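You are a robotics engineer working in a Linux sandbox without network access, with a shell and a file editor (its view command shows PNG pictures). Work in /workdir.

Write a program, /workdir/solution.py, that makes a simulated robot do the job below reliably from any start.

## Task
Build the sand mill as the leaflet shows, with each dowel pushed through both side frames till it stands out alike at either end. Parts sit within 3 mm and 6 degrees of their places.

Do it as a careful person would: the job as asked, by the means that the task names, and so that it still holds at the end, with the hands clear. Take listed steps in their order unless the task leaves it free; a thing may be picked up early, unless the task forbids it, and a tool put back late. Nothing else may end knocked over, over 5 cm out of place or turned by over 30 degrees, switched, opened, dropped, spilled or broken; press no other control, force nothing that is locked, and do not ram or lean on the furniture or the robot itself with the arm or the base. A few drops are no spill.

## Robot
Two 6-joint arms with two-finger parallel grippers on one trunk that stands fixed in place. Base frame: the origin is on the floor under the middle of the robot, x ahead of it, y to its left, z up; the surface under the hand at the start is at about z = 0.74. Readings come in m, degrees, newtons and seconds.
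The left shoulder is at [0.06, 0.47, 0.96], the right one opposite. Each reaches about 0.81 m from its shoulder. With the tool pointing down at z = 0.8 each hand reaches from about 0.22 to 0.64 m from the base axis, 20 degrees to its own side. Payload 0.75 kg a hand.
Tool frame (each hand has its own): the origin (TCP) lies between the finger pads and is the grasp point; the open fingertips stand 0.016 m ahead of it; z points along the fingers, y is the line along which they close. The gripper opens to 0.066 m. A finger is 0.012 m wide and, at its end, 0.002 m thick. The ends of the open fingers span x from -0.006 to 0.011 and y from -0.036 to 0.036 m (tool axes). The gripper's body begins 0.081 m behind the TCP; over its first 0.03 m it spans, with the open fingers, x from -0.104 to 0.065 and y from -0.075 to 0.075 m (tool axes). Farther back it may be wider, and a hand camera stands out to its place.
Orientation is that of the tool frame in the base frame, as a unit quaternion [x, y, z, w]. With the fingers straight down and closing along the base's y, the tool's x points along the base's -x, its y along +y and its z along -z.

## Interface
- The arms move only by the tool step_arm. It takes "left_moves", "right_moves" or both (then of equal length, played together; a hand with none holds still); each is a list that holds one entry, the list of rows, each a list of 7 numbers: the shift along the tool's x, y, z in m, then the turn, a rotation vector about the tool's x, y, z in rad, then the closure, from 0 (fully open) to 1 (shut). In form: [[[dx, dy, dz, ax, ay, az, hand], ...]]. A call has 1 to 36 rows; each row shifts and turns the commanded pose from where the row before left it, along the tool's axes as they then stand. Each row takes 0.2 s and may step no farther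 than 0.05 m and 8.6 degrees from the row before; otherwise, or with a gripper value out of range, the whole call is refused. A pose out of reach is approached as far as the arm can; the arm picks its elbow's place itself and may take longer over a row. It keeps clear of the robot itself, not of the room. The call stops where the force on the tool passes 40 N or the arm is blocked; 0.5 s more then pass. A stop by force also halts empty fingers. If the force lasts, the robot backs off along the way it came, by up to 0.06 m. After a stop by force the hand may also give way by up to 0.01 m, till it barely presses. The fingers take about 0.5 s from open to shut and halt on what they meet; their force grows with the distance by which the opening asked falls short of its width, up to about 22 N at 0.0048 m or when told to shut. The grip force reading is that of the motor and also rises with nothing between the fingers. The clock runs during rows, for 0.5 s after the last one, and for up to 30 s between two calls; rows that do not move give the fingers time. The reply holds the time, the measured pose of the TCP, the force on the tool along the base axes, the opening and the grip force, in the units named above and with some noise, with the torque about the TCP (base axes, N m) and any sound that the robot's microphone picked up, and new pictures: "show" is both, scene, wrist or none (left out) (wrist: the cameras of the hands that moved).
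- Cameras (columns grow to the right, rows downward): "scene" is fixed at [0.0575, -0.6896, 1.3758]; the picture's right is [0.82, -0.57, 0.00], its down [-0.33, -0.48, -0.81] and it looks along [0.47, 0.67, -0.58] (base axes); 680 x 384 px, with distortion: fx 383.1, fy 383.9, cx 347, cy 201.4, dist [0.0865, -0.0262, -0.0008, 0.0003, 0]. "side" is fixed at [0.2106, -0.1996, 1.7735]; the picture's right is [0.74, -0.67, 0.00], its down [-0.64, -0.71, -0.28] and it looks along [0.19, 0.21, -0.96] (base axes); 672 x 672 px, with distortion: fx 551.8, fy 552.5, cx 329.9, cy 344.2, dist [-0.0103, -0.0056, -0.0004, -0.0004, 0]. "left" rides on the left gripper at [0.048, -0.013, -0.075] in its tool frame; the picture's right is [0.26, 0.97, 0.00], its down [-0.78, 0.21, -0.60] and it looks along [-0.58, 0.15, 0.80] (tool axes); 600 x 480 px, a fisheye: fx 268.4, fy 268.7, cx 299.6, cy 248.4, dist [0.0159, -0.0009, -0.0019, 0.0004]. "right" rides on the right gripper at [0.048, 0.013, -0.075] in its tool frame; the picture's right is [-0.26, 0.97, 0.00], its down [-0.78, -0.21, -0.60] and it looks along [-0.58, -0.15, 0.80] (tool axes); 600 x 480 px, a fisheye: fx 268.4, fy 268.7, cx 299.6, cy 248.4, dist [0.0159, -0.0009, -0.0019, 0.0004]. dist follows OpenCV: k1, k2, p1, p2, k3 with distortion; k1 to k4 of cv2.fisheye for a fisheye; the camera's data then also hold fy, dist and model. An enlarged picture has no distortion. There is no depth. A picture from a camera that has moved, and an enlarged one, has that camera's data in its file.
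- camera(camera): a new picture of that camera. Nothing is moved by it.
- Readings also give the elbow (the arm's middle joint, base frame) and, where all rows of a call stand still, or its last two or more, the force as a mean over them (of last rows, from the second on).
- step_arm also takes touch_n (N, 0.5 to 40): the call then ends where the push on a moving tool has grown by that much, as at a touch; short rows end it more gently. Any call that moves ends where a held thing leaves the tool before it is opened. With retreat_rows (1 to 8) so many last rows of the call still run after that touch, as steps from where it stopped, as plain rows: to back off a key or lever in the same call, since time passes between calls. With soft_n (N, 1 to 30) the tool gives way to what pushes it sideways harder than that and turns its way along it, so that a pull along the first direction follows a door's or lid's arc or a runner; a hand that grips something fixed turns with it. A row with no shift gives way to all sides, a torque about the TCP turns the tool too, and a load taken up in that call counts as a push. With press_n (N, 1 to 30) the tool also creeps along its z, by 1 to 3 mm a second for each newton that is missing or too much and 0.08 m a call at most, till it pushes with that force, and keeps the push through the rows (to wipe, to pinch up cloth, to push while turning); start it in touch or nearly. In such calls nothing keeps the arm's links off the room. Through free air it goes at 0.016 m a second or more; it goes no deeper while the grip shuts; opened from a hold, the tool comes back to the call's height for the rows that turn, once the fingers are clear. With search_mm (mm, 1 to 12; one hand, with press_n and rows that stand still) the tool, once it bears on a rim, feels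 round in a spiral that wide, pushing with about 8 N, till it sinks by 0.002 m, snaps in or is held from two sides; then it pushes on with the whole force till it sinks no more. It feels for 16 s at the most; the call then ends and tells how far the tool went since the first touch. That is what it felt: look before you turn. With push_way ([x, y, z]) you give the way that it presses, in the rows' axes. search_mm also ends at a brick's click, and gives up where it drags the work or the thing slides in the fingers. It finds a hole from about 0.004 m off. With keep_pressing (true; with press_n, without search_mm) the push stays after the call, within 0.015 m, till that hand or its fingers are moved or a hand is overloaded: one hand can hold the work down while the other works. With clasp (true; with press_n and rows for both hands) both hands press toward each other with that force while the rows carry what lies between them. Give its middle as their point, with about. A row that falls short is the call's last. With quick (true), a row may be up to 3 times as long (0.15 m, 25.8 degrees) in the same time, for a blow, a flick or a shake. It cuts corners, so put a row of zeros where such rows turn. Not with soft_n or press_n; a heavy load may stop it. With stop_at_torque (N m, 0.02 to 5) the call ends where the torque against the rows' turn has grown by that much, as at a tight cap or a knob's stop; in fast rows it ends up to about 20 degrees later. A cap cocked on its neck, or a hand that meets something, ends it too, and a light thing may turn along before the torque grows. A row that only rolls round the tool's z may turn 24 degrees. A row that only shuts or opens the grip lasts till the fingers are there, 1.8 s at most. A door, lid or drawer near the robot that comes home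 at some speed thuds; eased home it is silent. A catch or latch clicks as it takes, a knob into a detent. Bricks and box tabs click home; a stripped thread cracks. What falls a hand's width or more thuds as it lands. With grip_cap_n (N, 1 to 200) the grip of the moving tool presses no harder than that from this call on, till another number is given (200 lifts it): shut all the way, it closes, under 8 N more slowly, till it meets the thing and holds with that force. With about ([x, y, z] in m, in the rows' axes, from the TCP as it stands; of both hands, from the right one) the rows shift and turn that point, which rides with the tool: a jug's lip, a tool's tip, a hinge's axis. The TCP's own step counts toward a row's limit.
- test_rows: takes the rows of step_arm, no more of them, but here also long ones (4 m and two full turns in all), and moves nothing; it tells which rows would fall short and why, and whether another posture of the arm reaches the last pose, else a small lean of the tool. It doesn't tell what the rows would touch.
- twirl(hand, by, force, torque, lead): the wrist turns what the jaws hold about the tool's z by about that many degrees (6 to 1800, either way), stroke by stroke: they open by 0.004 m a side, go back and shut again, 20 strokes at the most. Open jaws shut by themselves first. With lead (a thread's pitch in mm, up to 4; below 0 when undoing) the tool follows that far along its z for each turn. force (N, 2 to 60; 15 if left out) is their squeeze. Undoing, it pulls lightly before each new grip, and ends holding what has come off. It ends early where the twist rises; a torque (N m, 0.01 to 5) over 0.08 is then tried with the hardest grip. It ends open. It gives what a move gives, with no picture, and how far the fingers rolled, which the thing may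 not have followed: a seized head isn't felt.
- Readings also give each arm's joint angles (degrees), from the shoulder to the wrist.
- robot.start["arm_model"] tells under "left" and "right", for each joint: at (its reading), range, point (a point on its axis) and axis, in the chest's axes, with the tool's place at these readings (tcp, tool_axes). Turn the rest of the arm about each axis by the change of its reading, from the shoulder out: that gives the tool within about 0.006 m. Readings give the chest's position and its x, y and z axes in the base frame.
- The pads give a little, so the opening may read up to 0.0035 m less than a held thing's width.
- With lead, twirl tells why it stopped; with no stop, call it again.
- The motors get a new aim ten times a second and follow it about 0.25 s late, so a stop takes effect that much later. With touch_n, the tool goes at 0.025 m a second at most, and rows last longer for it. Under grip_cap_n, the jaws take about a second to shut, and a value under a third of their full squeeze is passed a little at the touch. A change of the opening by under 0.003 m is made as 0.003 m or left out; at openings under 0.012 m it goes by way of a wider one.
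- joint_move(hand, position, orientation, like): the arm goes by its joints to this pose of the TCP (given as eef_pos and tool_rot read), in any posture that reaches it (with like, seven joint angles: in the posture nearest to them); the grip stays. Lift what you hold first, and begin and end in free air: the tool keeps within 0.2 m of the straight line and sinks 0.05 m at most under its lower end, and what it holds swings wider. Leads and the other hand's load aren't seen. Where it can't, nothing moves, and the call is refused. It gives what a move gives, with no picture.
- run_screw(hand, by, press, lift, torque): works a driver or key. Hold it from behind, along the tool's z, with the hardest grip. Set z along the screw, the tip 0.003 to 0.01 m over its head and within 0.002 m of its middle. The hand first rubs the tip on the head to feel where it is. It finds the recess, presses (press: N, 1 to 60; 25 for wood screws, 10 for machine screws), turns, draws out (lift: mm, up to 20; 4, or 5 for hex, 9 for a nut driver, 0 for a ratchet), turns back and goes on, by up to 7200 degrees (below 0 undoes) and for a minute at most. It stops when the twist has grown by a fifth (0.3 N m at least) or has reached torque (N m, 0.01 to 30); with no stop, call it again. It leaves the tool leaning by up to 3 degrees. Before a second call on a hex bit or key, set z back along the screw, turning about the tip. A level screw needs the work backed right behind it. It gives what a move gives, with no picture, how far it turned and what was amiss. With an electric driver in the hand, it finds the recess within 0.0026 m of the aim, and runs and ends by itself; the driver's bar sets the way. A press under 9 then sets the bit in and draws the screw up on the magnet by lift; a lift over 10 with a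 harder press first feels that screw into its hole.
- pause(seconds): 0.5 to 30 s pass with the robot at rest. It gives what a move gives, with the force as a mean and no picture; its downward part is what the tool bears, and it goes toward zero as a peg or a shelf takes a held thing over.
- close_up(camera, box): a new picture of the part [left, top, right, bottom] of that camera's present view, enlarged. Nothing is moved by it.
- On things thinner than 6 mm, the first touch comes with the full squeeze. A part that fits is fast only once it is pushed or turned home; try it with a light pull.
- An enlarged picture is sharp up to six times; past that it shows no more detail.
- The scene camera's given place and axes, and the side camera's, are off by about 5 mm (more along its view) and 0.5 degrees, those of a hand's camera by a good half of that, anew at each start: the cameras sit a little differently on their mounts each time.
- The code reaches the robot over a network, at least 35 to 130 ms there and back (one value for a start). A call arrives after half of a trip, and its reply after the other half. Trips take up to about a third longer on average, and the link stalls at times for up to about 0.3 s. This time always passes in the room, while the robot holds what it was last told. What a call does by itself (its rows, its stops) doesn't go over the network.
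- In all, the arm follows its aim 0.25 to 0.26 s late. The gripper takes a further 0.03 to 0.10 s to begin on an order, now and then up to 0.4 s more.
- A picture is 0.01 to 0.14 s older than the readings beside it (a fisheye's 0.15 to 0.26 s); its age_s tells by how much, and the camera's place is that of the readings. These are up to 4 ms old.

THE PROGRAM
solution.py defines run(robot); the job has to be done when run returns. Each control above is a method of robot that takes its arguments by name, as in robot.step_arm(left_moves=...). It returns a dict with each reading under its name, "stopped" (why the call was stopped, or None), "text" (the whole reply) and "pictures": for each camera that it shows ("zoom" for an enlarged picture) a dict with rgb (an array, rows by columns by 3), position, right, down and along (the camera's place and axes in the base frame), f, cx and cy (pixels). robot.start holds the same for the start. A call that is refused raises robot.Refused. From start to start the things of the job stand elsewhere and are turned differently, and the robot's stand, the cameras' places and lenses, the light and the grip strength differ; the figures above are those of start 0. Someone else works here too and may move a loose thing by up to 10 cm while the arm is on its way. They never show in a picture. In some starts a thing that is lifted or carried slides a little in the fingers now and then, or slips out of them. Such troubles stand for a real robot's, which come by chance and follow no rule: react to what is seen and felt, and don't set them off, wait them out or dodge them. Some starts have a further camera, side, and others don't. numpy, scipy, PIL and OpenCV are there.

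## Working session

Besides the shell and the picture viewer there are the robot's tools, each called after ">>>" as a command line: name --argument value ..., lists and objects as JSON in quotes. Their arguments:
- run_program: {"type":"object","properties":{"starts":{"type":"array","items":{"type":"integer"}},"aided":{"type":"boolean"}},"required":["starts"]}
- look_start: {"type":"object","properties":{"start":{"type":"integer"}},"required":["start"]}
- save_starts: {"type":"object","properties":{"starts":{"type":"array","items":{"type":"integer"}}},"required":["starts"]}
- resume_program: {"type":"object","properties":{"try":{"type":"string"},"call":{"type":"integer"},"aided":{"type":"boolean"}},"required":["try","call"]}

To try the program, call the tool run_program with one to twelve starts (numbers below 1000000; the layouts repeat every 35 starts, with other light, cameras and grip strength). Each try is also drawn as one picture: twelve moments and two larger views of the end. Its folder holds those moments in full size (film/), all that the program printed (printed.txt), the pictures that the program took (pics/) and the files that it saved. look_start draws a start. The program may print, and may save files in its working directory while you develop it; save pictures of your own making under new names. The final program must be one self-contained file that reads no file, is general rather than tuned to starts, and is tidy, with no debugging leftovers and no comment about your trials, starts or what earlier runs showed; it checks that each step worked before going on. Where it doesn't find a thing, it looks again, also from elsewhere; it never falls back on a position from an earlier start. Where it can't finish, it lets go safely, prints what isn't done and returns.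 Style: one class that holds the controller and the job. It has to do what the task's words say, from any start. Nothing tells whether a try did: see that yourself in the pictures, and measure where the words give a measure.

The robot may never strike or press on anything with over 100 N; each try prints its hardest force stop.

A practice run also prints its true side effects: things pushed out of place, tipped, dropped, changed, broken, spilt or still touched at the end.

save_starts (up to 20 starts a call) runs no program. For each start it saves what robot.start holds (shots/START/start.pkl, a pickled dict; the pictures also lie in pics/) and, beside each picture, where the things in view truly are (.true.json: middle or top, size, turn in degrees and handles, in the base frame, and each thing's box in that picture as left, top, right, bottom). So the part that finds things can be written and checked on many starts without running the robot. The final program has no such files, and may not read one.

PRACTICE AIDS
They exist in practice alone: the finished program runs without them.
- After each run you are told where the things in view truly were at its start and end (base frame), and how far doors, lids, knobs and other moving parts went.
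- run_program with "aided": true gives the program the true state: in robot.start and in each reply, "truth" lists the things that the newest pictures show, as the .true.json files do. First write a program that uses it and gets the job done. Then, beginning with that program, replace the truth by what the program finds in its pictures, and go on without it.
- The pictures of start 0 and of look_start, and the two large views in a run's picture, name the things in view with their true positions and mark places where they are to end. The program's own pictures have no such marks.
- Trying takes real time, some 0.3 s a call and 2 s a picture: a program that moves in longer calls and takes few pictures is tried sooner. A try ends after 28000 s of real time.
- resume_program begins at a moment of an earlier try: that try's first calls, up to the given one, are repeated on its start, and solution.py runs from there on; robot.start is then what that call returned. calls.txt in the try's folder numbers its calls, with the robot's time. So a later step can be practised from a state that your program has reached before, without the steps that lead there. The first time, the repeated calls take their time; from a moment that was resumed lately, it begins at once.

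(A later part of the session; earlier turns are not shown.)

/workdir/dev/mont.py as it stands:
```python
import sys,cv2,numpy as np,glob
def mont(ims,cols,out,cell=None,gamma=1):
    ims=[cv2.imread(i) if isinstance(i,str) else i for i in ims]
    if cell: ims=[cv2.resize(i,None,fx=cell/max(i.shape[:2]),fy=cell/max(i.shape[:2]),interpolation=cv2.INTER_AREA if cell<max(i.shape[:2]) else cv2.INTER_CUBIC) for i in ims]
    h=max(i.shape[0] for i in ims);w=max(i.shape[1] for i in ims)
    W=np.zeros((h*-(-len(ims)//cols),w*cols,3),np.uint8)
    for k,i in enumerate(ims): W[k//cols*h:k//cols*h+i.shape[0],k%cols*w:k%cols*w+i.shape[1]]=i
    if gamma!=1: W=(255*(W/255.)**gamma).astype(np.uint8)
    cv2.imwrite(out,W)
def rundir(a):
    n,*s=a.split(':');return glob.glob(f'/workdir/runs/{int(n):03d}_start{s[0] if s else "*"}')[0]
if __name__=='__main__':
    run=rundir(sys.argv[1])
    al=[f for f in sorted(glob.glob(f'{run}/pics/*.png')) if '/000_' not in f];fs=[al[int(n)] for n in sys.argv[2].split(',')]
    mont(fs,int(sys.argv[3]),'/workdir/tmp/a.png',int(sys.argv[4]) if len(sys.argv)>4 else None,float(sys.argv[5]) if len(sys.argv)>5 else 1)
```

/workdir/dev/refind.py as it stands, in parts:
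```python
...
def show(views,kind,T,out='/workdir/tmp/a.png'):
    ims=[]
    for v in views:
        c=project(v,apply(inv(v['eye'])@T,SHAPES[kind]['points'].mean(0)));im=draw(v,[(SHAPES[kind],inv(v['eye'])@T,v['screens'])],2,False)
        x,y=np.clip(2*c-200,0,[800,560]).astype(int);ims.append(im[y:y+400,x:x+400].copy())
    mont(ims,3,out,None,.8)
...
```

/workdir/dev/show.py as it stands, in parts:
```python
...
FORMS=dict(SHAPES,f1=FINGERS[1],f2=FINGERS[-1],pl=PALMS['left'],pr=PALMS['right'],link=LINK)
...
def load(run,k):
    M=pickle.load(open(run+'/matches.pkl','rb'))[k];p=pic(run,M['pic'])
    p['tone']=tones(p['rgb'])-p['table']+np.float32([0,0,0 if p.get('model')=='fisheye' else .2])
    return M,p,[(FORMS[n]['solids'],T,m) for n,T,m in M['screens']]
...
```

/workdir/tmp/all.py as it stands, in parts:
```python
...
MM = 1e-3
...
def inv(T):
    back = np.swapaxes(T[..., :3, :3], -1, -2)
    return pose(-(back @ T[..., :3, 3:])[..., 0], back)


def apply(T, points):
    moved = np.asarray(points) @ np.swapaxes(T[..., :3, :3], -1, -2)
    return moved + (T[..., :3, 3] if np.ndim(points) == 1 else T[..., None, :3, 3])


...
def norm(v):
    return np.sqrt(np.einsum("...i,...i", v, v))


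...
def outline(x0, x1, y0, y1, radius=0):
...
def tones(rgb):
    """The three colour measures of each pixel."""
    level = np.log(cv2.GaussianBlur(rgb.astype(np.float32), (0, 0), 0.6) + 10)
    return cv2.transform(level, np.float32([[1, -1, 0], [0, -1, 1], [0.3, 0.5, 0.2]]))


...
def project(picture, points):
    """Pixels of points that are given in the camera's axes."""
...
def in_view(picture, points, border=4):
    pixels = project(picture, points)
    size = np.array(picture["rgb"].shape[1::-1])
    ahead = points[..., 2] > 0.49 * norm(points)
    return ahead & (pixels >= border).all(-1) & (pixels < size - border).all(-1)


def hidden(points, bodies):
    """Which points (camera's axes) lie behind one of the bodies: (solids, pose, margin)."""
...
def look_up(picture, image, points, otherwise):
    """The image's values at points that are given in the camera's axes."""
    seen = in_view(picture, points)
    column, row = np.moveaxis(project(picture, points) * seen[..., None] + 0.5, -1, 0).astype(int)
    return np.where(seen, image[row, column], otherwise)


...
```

```bash
cd /workdir && export OMP_NUM_THREADS=1 OPENBLAS_NUM_THREADS=1 && ls runs/078_start1046/pics | grep png | sed -n 60,140p | tr '\n' ' ' && python3 - <<'E'
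import cv2,sys
sys.path.insert(0,'dev')
from mont import mont
d='runs/078_start1046/pics/'
ims=[]
for n in '124_zoom 127_left 132_left 160_zoom 170_left 181_zoom 198_left 225_left'.split():
    im=cv2.imread(d+n+'.png')[:,:,::-1].copy();cv2.putText(im,n,(5,25),0,.9,(0,255,0),2);ims.append(im)
mont(ims,4,'/workdir/tmp/a.png',480,.9)
E
grep -n "def seat" -A48 src/i_job.py
```

```text
202_right.png 203_left.png 217_left.png 218_right.png 221_right.png 222_zoom.png 223_left.png 224_right.png 225_left.png 226_right.png 231_left.png 234_left.png 238_left.png 248_left.png 250_left.png 253_left.png 255_left.png 262_left.png 265_left.png 267_left.png 269_left.png 273_right.png 275_right.png 277_right.png 279_right.png 281_left.png 283_left.png 286_left.png 288_left.png 290_right.png 292_right.png 294_right.png 296_right.png 299_left.png 301_left.png 303_left.png 305_left.png 307_right.png 309_right.png 311_right.png 313_right.png 214:    def seat(self, name, target, depth, mates, parent, force=4):
215-        """Sets a part straight down into its place, which it enters by that many millimetres."""
216-        away = (depth + 20) * MM * Z
217-        self.empty_hands(but=name)
218-        hand = self.fetch(name, self.worth(name, target()[None], away))
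219-        turn = self.turn_costs(hand, target(), away)[0][0]
220-        tools = self.bring(hand, shift(z=[0, depth + 20]) @ target() @ turn)
221-        self.clear_for(hand, tools, None)
222-        self.go(hand, self.joints(hand, tools[1]))
223-        self.check_hold(hand)
224-        self.watch(OTHER[hand], apply(target(), SHAPES[self.kind[name]]["points"].mean(0) / 2), [name, *mates],
225-                   hand_shapes(hand, tools[0], self.opening[hand] + SLACK))
226-        if self.look(OTHER[hand], *mates, name, close=True)[0] is False:
227-            raise Setback(f"the {mates[0]} isn't where it was", mates[0])
228-        for _ in range(3):
229-            self.line_up(hand, lambda: target() @ turn, -Z, depth + 6, mates)
230-            if self.advance(hand, lambda: target() @ turn, depth):
231-                self.press(hand, -force * Z)
232-            self.jostled()
233-            self.loosen(name, self.slip(name, 2, 1.5))
234-            for eye in (hand, OTHER[hand]):
235-                self.look(eye, *mates, name)
236-            if self.offset(name, target() @ turn, -Z)[1] < 3:
237-                break
238-            self.line(hand, shift(z=8) @ self.place(hand), 0.15, False)
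239-        else:
240-            self.hold[hand] = None
241-            raise Setback(f"the {name} didn't go in")
242-        self.let_go(hand, parent, steady=target() @ turn if name in self.frames else None)
243-        self.fitted[name] = target
244-        self.jostled(0.7, 1.5)
245-        self.look(OTHER[hand], *mates, name, close=True)
246-        self.check_seat(name)
247-        if name in self.frames:
248-            lean = exp(-self.lean(name) * LEANING)
249-            self.add(name, "base", inv(self.place("base")) @ target() @ lean, spread(0.15, 0.08) + np.outer(LEANING, LEANING))
250-        self.settle()
251-
252-    def check_seat(self, *names):
253-        """Makes sure that these parts sit in their places; one that doesn't seem to is measured again from close by."""
254-        def amiss():
255-            off = inv(self.fitted[name]()) @ self.place(name)
256-            return norm(off[:3, 3]) > 2.8 * MM or off[2, 2] < np.cos(5 * DEG)
257-
258-        self.examine(*names)
259-        for name in names:
260-            if amiss():
261-                self.loosen(name, self.jolt(name))
262-                self.inspect(name)
```

View /workdir/tmp/a.png

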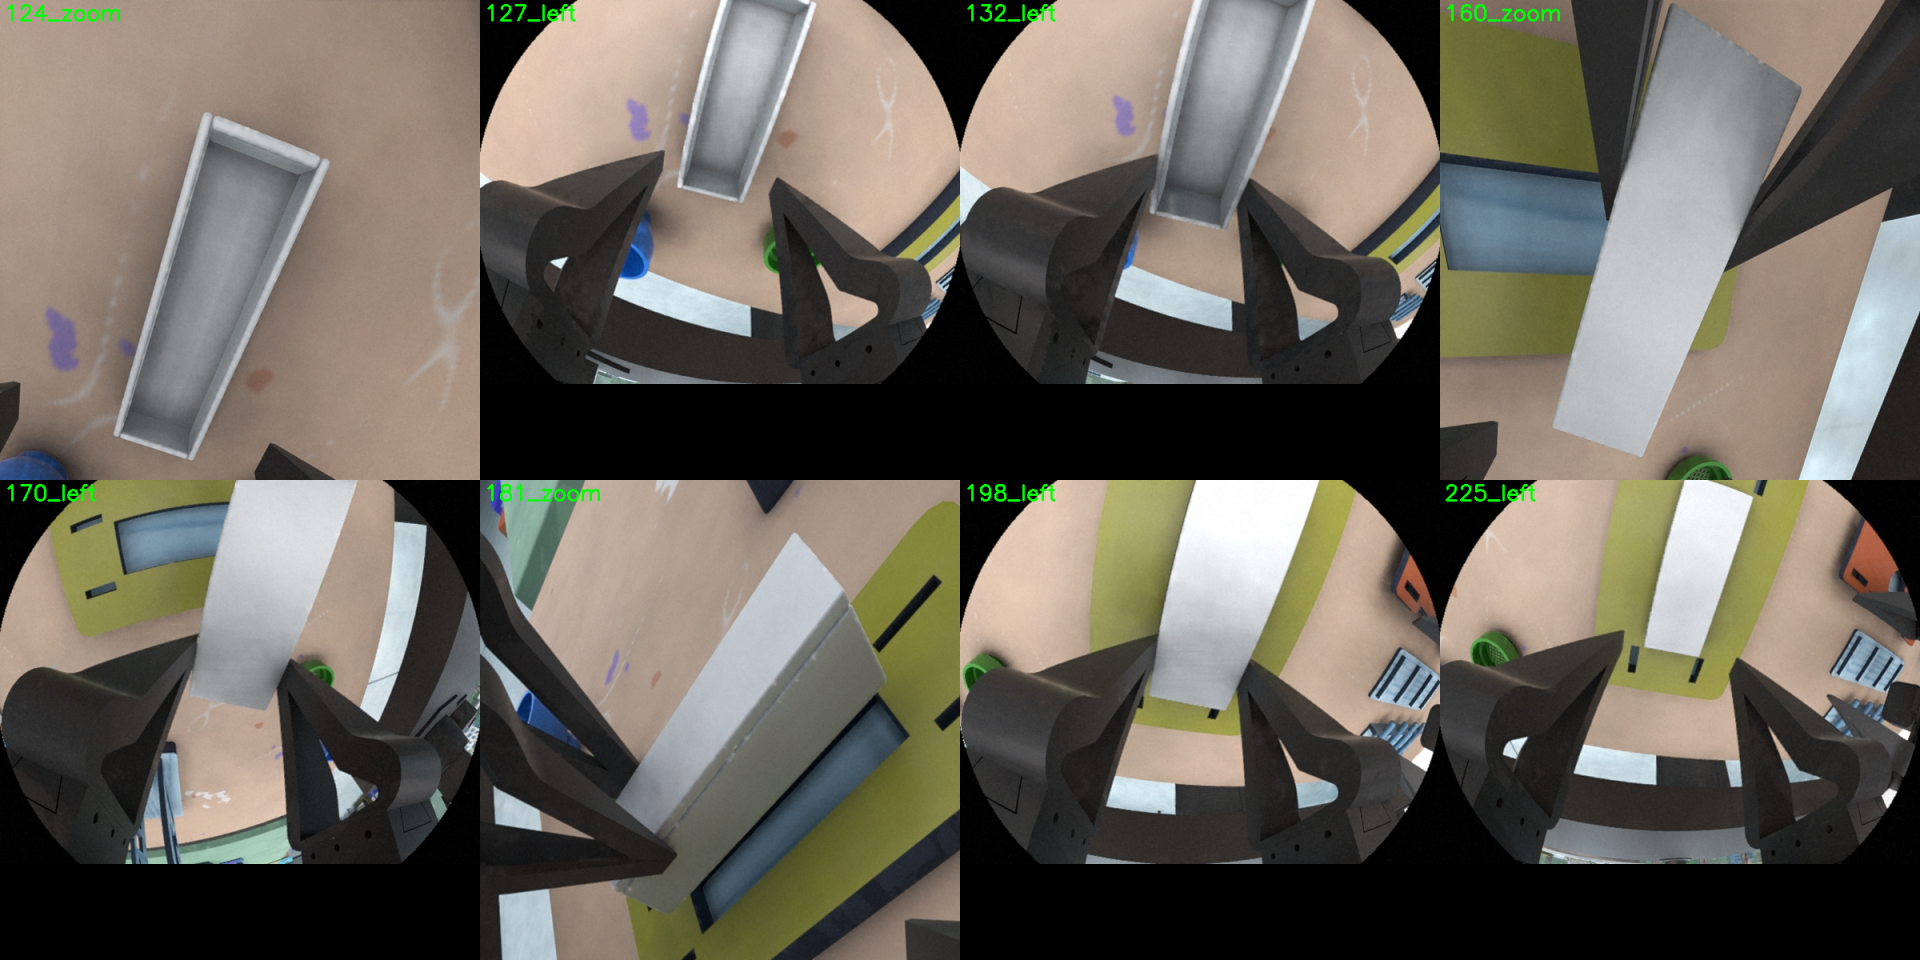

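```bash
cd /workdir && export OMP_NUM_THREADS=1 OPENBLAS_NUM_THREADS=1 && ls runs/*/matches.pkl | awk -F'[/_]' '{print $2}' | uniq -c | tail -20 && cat > tmp/t1.py <<'E'
import sys
sys.path.insert(0,'/workdir/dev')
exec(open('/workdir/dev/show.py').read().split("if __name__")[0])
def ring(inset,z):
    path=np.array(outline(inset-54,54-inset,inset-19,19-inset),float)
    return np.vstack([np.c_[np.linspace(a,b,n+2)[1:-1],np.full(n,z)] for a,b,n in zip(path,path[1:],(20,8,20,8))])*MM
def measure(p,T,scr):
    eye=inv(T)[:3,3];top=eye[2]>13.5*MM;z=27*top
    pts=[apply(T,ring(i,z)) for i in (1.3,5.5)]
    d=eye-ring(1.3,z)
    ok=in_view(p,pts[0])&in_view(p,pts[1])&(np.abs(d[:,2])/norm(d)>0.5)&((d[:,2]>0)==top)
    ok&=~hidden(pts[0],scr)&~hidden(pts[1],scr)
    px=norm(project(p,pts[0])-project(p,pts[1]))
    ok&=px>5
    if ok.sum()<16: return None
    b=[look_up(p,p['tone'][...,2],q[ok],0) for q in pts]
    c=b[0]-b[1]
    return top,ok.sum(),np.median(px[ok]),np.percentile(c,[25,50,75]),np.mean(c>0.08)
if __name__=='__main__':
  for d in sorted(sum((glob.glob(f'/workdir/runs/{p}_start*') for p in sys.argv[1:]),[])):
    if not os.path.exists(d+'/matches.pkl'): continue
    Ms=pickle.load(open(d+'/matches.pkl','rb'));P=pickle.load(open(d+'/pics.pkl','rb'))
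    fs=sorted((f for f in glob.glob(d+'/pics/*.png') if '/000_' not in f),key=lambda f:int(f.split('/')[-1].split('_')[0]))
    for k,M in enumerate(Ms):
        if M['name']!='tray' or M['pose'] is None: continue
        if M['pic']>len(fs): continue
        p=dict(P[M['pic']]);p['rgb']=cv2.imread(fs[M['pic']-1])[:,:,::-1].copy()
        scr=[(FORMS[n]['solids'],T,m) for n,T,m in M['screens']]
        p['tone']=tones(p['rgb'])
        r=measure(p,M['pose'],scr)
        if r: print(d.split('/')[-1],k,fs[M['pic']-1].split('/')[-1],'top' if r[0] else 'BOT',r[1],'%.1f'%r[2],np.round(r[3],2),'%.2f'%r[4],{q:M[q] for q in M if q in('share','result','res')},flush=True)
E
python3 -c "
import pickle;M=pickle.load(open('/workdir/runs/074_start1024/matches.pkl','rb'));print({k:(v if k not in('screens','guess','pose','doubt') else 0) for k,v in M[50].items()})"
time python3 tmp/t1.py 074 075 > tmp/t1.txt; wc -l tmp/t1.txt; head -40 tmp/t1.txt
```

```text
      1 051
      1 052
      1 053
      8 054
      2 057
      6 058
      1 059
      1 060
      1 061
      1 062
      1 063
      1 064
      1 065
      1 066
      8 067
      8 069
      1 070
      8 073
      8 074
      4 075
{'pic': 5, 'name': 'red', 'kind': 'red', 'guess': 0, 'doubt': 0, 'jolt': array([[ 8.96916668e-05, -9.54647960e-09, -1.70139598e-06,
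         0.00000000e+00,  1.91855568e-03,  0.00000000e+00],
       [-9.54647960e-09,  3.59929585e-05, -5.02712638e-07,
         0.00000000e+00,  0.00000000e+00,  0.00000000e+00],
       [-1.70139598e-06, -5.02712638e-07,  1.29350909e-07,
         0.00000000e+00, -3.64332449e-05,  0.00000000e+00],
       [ 0.00000000e+00,  0.00000000e+00,  0.00000000e+00,
         1.49250368e-05,  2.02128317e-06,  1.44304876e-04],
       [ 1.91855568e-03,  0.00000000e+00, -3.64332449e-05,
         2.02128317e-06,  6.85525951e-02,  1.06439718e-04],
       [ 0.00000000e+00,  0.00000000e+00,  0.00000000e+00,
         1.44304876e-04,  1.06439718e-04,  7.61120425e-03]]), 'out': True, 'pose': 0, 'screens': 0}
0 tmp/t1.txtTraceback (most recent call last):
  File "/workdir/tmp/t1.py", line 21, in <module>
    if not os.path.exists(d+'/matches.pkl'): continue
           ^^
NameError: name 'os' is not defined. Did you forget to import 'os'?

real	0m0.726s
user	0m0.605s
sys	0m0.065s
```

```bash
cd /workdir && export OMP_NUM_THREADS=1 OPENBLAS_NUM_THREADS=1 && sed -i 's/^import sys$/import sys,os/; s/{q:M\[q\] for q in M if q in(.share.,.result.,.res.)}/M["out"]/' tmp/t1.py && time python3 tmp/t1.py 074 075 073 069 > tmp/t1.txt; wc -l tmp/t1.txt; head -50 tmp/t1.txt; echo; awk '{print $NF, $(NF-1), $0}' tmp/t1.txt | sort -k2,2n | head -50 | cut -d' ' -f3-
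```

```text
381 tmp/t1.txt
069_start100 123 063_left.png top 56 7.7 [0.4  0.51 0.65] 1.00 True
069_start100 124 064_zoom.png top 56 18.0 [0.42 0.5  0.67] 1.00 True
069_start100 125 068_left.png top 56 9.7 [0.48 0.58 0.74] 1.00 True
069_start100 126 073_left.png top 46 12.1 [0.52 0.69 0.79] 1.00 True
069_start100 127 077_left.png top 46 12.1 [0.46 0.58 0.77] 1.00 True
069_start100 135 085_left.png top 46 12.1 [0.46 0.61 0.75] 1.00 True
069_start100 137 097_left.png top 46 12.1 [0.47 0.62 0.8 ] 1.00 True
069_start100 145 104_left.png top 56 8.1 [0.47 0.59 0.67] 1.00 True
069_start100 149 109_left.png top 41 7.2 [0.24 0.38 0.52] 1.00 True
069_start100 150 110_zoom.png top 56 15.9 [0.33 0.49 0.57] 1.00 True
069_start101 106 031_left.png top 56 7.9 [0.48 0.53 0.66] 1.00 True
069_start101 107 033_zoom.png top 56 17.1 [0.45 0.52 0.62] 1.00 True
069_start101 108 036_left.png top 56 10.2 [0.47 0.57 0.75] 1.00 True
069_start101 109 041_left.png top 49 12.1 [0.48 0.66 0.75] 0.96 True
069_start101 110 046_left.png top 49 12.1 [0.53 0.69 0.88] 0.94 True
069_start101 111 052_left.png top 56 8.6 [0.46 0.54 0.66] 1.00 True
069_start101 112 053_zoom.png top 56 17.1 [0.49 0.56 0.71] 1.00 True
069_start101 130 088_left.png top 56 7.9 [0.47 0.49 0.62] 1.00 True
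069_start101 131 089_zoom.png top 56 17.1 [0.5  0.56 0.67] 1.00 True
069_start101 132 093_left.png top 56 10.1 [0.51 0.59 0.73] 1.00 True
069_start101 133 098_left.png top 49 11.5 [0.29 0.55 0.65] 0.90 True
069_start101 134 102_left.png top 50 11.8 [0.4  0.6  0.74] 0.94 True
069_start101 141 109_left.png top 49 12.2 [0.56 0.73 0.88] 0.94 True
069_start101 145 113_left.png top 49 12.2 [0.54 0.68 0.9 ] 0.96 True
069_start101 147 124_left.png top 49 12.2 [0.53 0.69 0.87] 0.94 True
069_start101 154 130_left.png top 56 8.6 [0.5  0.61 0.71] 1.00 True
069_start102 106 030_left.png top 49 7.8 [0.31 0.44 0.57] 0.98 True
069_start102 107 031_zoom.png top 56 18.0 [0.36 0.5  0.61] 1.00 True
069_start102 108 035_left.png top 33 12.1 [0.26 0.31 0.41] 1.00 True
069_start102 109 041_left.png top 24 17.5 [0.09 0.32 0.37] 0.75 True
069_start102 110 047_left.png top 24 17.6 [0.08 0.29 0.49] 0.75 True
069_start102 112 049_right.png top 20 6.7 [0.7  0.78 0.91] 1.00 True
069_start102 113 050_zoom.png top 20 17.1 [0.64 0.79 0.88] 1.00 True
069_start102 115 053_right.png top 24 6.7 [0.66 0.71 0.8 ] 1.00 True
069_start102 117 054_left.png top 24 17.6 [0.07 0.35 0.46] 0.71 True
069_start102 119 056_right.png top 24 6.7 [0.59 0.65 0.79] 1.00 True
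069_start102 121 057_left.png top 24 17.6 [0.07 0.33 0.47] 0.71 True
069_start102 123 073_left.png top 24 17.6 [0.06 0.27 0.44] 0.71 True
069_start102 125 074_right.png top 24 6.5 [0.58 0.67 0.76] 1.00 True
069_start102 127 077_right.png top 37 6.1 [-0.01  0.04  0.39] 0.43 True
069_start102 128 078_zoom.png top 45 16.3 [0.04 0.13 0.73] 0.69 True
069_start102 130 079_left.png top 47 8.6 [0.38 0.46 0.61] 1.00 True
069_start102 132 080_right.png top 37 6.1 [-0.01  0.06  0.37] 0.43 True
069_start102 134 082_left.png top 47 8.5 [0.36 0.48 0.59] 1.00 True
069_start102 135 083_zoom.png top 47 19.2 [0.4  0.46 0.57] 1.00 True
069_start104 125 066_left.png top 56 8.1 [0.49 0.57 0.74] 1.00 True
069_start104 126 067_zoom.png top 56 16.8 [0.46 0.53 0.62] 1.00 True
069_start104 127 071_left.png top 56 9.8 [0.51 0.59 0.73] 1.00 True
069_start104 128 075_left.png top 51 12.0 [0.48 0.63 0.8 ] 0.96 True
069_start104 129 080_left.png top 51 12.0 [0.52 0.71 0.86] 1.00 True

074_start1023 180 168_zoom.png top 19 10.6 [-0.01  0.    0.01] 0.00 True
074_start1024 164 157_zoom.png top 27 8.2 [-0.01 -0.    0.01] 0.00 True
074_start1024 175 178_zoom.png top 56 8.1 [-0.01 -0.    0.01] 0.00 True
074_start1023 166 137_left.png top 24 9.0 [-0.07 -0.    0.01] 0.04 True
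074_start1023 169 141_zoom.png top 24 8.6 [-0.   -0.    0.01] 0.04 True
074_start1026 168 145_zoom.png top 56 8.6 [-0.03 -0.    0.01] 0.04 True
074_start1026 144 104_zoom.png top 56 10.1 [-0.08  0.    0.03] 0.05 True
074_start1023 175 163_left.png top 24 7.9 [0.01 0.03 0.05] 0.08 True
074_start1024 155 136_right.png top 51 7.8 [-0.09 -0.    0.01] 0.08 True
074_start1024 157 140_zoom.png top 51 10.0 [-0.26 -0.02  0.01] 0.08 True
074_start1024 161 153_left.png top 28 8.5 [-0.01  0.02  0.04] 0.11 True
074_start1024 177 179_left.png top 42 7.1 [-0.02  0.01  0.05] 0.12 True
074_start1026 145 108_left.png top 47 12.1 [-0.04  0.01  0.05] 0.15 True
074_start1023 167 140_right.png top 30 20.4 [-0.06 -0.03  0.01] 0.17 True
074_start1024 162 156_right.png top 30 19.1 [-0.03 -0.01  0.06] 0.17 True
074_start1024 166 159_right.png top 50 11.7 [-0.16 -0.02  0.06] 0.22 True
074_start1023 178 167_right.png top 56 15.0 [-0.07  0.01  0.06] 0.23 True
074_start1023 160 120_scene.png top 17 10.1 [-0.27 -0.21  0.05] 0.24 True
074_start1026 143 103_left.png top 38 20.8 [-0.03 -0.01  0.03] 0.24 True
074_start1024 156 139_left.png top 36 18.6 [-0.2  -0.04  0.05] 0.25 True
074_start1024 173 177_right.png top 56 16.0 [-0.06 -0.    0.08] 0.25 True
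074_start1023 182 169_left.png top 42 7.4 [0.02 0.05 0.09] 0.26 True
074_start1026 142 097_left.png top 56 8.0 [-0.    0.01  0.1 ] 0.27 True
074_start1026 166 144_zoom.png top 17 18.2 [-0.01  0.01  0.11] 0.29 True
074_start1026 158 128_right.png top 47 12.2 [-0.17  0.    0.11] 0.30 True
074_start1023 177 164_right.png top 41 7.0 [-0.03  0.04  0.1 ] 0.34 True
074_start1023 161 125_left.png top 17 29.1 [-0.43 -0.03  0.15] 0.35 True
074_start1026 154 125_right.png top 47 12.3 [-0.09  0.02  0.15] 0.38 True
069_start102 127 077_right.png top 37 6.1 [-0.01  0.04  0.39] 0.43 True
069_start102 132 080_right.png top 37 6.1 [-0.01  0.06  0.37] 0.43 True
073_start1013 147 134_right.png top 39 7.0 [0.01 0.08 0.66] 0.49 True
073_start1013 152 137_right.png top 39 7.0 [0.   0.07 0.66] 0.49 True
074_start1024 172 173_right.png top 41 7.0 [0.01 0.05 0.7 ] 0.49 True
074_start1024 170 172_left.png top 28 7.4 [0.02 0.07 0.4 ] 0.50 True
074_start1024 158 144_left.png top 50 11.7 [-0.08  0.22  0.47] 0.52 True
073_start1017 154 147_right.png top 39 7.0 [0.05 0.12 0.72] 0.56 True
073_start1017 159 150_right.png top 39 7.0 [0.05 0.09 0.71] 0.56 True
069_start105 164 139_right.png top 42 7.0 [0.03 0.44 0.68] 0.57 True
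073_start1013 148 135_zoom.png top 43 16.2 [0.03 0.58 0.71] 0.58 True
073_start1021 159 128_right.png top 36 6.6 [0.   0.6  0.69] 0.58 True
069_start105 169 142_right.png top 41 7.1 [0.04 0.34 0.54] 0.59 True
069_start105 165 140_zoom.png top 47 16.1 [0.04 0.61 0.73] 0.60 True
074_start1027 185 160_zoom.png top 21 24.8 [0.   0.34 0.6 ] 0.62 True
073_start1013 157 144_right.png top 39 6.8 [0.05 0.16 0.68] 0.64 True
073_start1008 160 181_left.png top 23 7.4 [0.01 0.35 0.4 ] 0.65 True
073_start1021 160 129_zoom.png top 44 15.8 [0.06 0.75 0.79] 0.66 True
073_start1008 162 184_left.png top 21 7.4 [-0.01  0.3   0.45] 0.67 True
073_start1008 164 186_zoom.png top 24 22.2 [-0.    0.29  0.57] 0.67 True
074_start1028 140 097_right.png top 42 6.5 [0.07 0.43 0.61] 0.67 True
069_start102 128 078_zoom.png top 45 16.3 [0.04 0.13 0.73] 0.69 True
real	0m15.361s
user	0m13.109s
sys	0m0.874s
```

```bash
cd /workdir && export OMP_NUM_THREADS=1 OPENBLAS_NUM_THREADS=1 && grep -E "074_start102[346]" tmp/t1.txt | cut -c1-90; grep -c BOT tmp/t1.txt; for s in 1023 1024 1026; do grep -nE "FOUND tray|Setback" runs/074_start$s/printed.txt | head -5; done; python3 - <<'E'
import cv2,sys
sys.path.insert(0,'dev')
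from mont import mont
ims=[]
for s,ns in ((1023,'125_left 137_left 168_zoom 169_left'),(1024,'139_left 144_left 178_zoom 179_left'),(1026,'097_left 104_zoom 128_right 145_zoom')):
  for n in ns.split():
    im=cv2.imread(f'runs/074_start{s}/pics/{n}.png').copy();cv2.putText(im,f'{s} {n}',(5,25),0,.9,(0,255,0),2);ims.append(im)
mont(ims,4,'/workdir/tmp/a.png',400,.85)
E
```

```text
074_start1023 160 120_scene.png top 17 10.1 [-0.27 -0.21  0.05] 0.24 True
074_start1023 161 125_left.png top 17 29.1 [-0.43 -0.03  0.15] 0.35 True
074_start1023 166 137_left.png top 24 9.0 [-0.07 -0.    0.01] 0.04 True
074_start1023 167 140_right.png top 30 20.4 [-0.06 -0.03  0.01] 0.17 True
074_start1023 169 141_zoom.png top 24 8.6 [-0.   -0.    0.01] 0.04 True
074_start1023 175 163_left.png top 24 7.9 [0.01 0.03 0.05] 0.08 True
074_start1023 177 164_right.png top 41 7.0 [-0.03  0.04  0.1 ] 0.34 True
074_start1023 178 167_right.png top 56 15.0 [-0.07  0.01  0.06] 0.23 True
074_start1023 180 168_zoom.png top 19 10.6 [-0.01  0.    0.01] 0.00 True
074_start1023 182 169_left.png top 42 7.4 [0.02 0.05 0.09] 0.26 True
074_start1024 106 030_right.png top 56 8.0 [0.42 0.52 0.65] 1.00 True
074_start1024 107 031_zoom.png top 56 16.4 [0.47 0.54 0.6 ] 1.00 True
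074_start1024 108 035_right.png top 56 10.1 [0.47 0.54 0.68] 1.00 True
074_start1024 109 040_right.png top 48 11.4 [0.2  0.43 0.6 ] 0.85 True
074_start1024 110 044_right.png top 48 11.5 [0.25 0.37 0.58] 0.92 True
074_start1024 111 050_right.png top 56 8.3 [0.46 0.61 0.74] 1.00 True
074_start1024 112 051_zoom.png top 56 17.3 [0.48 0.65 0.77] 1.00 True
074_start1024 131 086_right.png top 56 7.9 [0.47 0.6  0.73] 1.00 True
074_start1024 132 087_zoom.png top 56 17.1 [0.48 0.63 0.76] 1.00 True
074_start1024 133 091_right.png top 56 10.1 [0.49 0.63 0.79] 1.00 True
074_start1024 134 095_right.png top 44 12.6 [0.29 0.49 0.76] 0.89 True
074_start1024 155 136_right.png top 51 7.8 [-0.09 -0.    0.01] 0.08 True
074_start1024 156 139_left.png top 36 18.6 [-0.2  -0.04  0.05] 0.25 True
074_start1024 157 140_zoom.png top 51 10.0 [-0.26 -0.02  0.01] 0.08 True
074_start1024 158 144_left.png top 50 11.7 [-0.08  0.22  0.47] 0.52 True
074_start1024 159 149_left.png top 49 11.7 [0.28 0.44 0.75] 1.00 True
074_start1024 161 153_left.png top 28 8.5 [-0.01  0.02  0.04] 0.11 True
074_start1024 162 156_right.png top 30 19.1 [-0.03 -0.01  0.06] 0.17 True
074_start1024 164 157_zoom.png top 27 8.2 [-0.01 -0.    0.01] 0.00 True
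074_start1024 166 159_right.png top 50 11.7 [-0.16 -0.02  0.06] 0.22 True
074_start1024 168 160_left.png top 50 11.8 [0.39 0.5  0.6 ] 1.00 True
074_start1024 170 172_left.png top 28 7.4 [0.02 0.07 0.4 ] 0.50 True
074_start1024 172 173_right.png top 41 7.0 [0.01 0.05 0.7 ] 0.49 True
074_start1024 173 177_right.png top 56 16.0 [-0.06 -0.    0.08] 0.25 True
074_start1024 175 178_zoom.png top 56 8.1 [-0.01 -0.    0.01] 0.00 True
074_start1024 177 179_left.png top 42 7.1 [-0.02  0.01  0.05] 0.12 True
074_start1026 142 097_left.png top 56 8.0 [-0.    0.01  0.1 ] 0.27 True
074_start1026 143 103_left.png top 38 20.8 [-0.03 -0.01  0.03] 0.24 True
074_start1026 144 104_zoom.png top 56 10.1 [-0.08  0.    0.03] 0.05 True
074_start1026 145 108_left.png top 47 12.1 [-0.04  0.01  0.05] 0.15 True
074_start1026 146 112_left.png top 47 12.2 [0.5  0.7  0.85] 1.00 True
074_start1026 154 125_right.png top 47 12.3 [-0.09  0.02  0.15] 0.38 True
074_start1026 158 128_right.png top 47 12.2 [-0.17  0.    0.11] 0.30 True
074_start1026 160 129_left.png top 47 12.2 [0.54 0.75 0.84] 1.00 True
074_start1026 166 144_zoom.png top 17 18.2 [-0.01  0.01  0.11] 0.29 True
074_start1026 168 145_zoom.png top 56 8.6 [-0.03 -0.    0.01] 0.04 True
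0
1:Setback: the arm stopped: the held thing left the tool
2:Setback: the arm stopped in row 12 (left hand): the held thing left the tool; the commanded pose is now the measured one
3:Setback: the arm stopped: the held thing left the tool
4:Setback: the yellow isn't where it was
5:Setback: the arm stopped: the held thing left the tool
1:Setback: the arm stopped: the held thing left the tool
2:Setback: the arm stopped: the held thing left the tool
3:Setback: the arm stopped: the held thing left the tool
1:Setback: the arm stopped: the held thing left the tool
2:Setback: the arm stopped: the held thing left the tool
3:Setback: the frame 2 isn't where it was
4:Setback: the arm stopped: the held thing left the tool
5:Setback: the red isn't where it was
```

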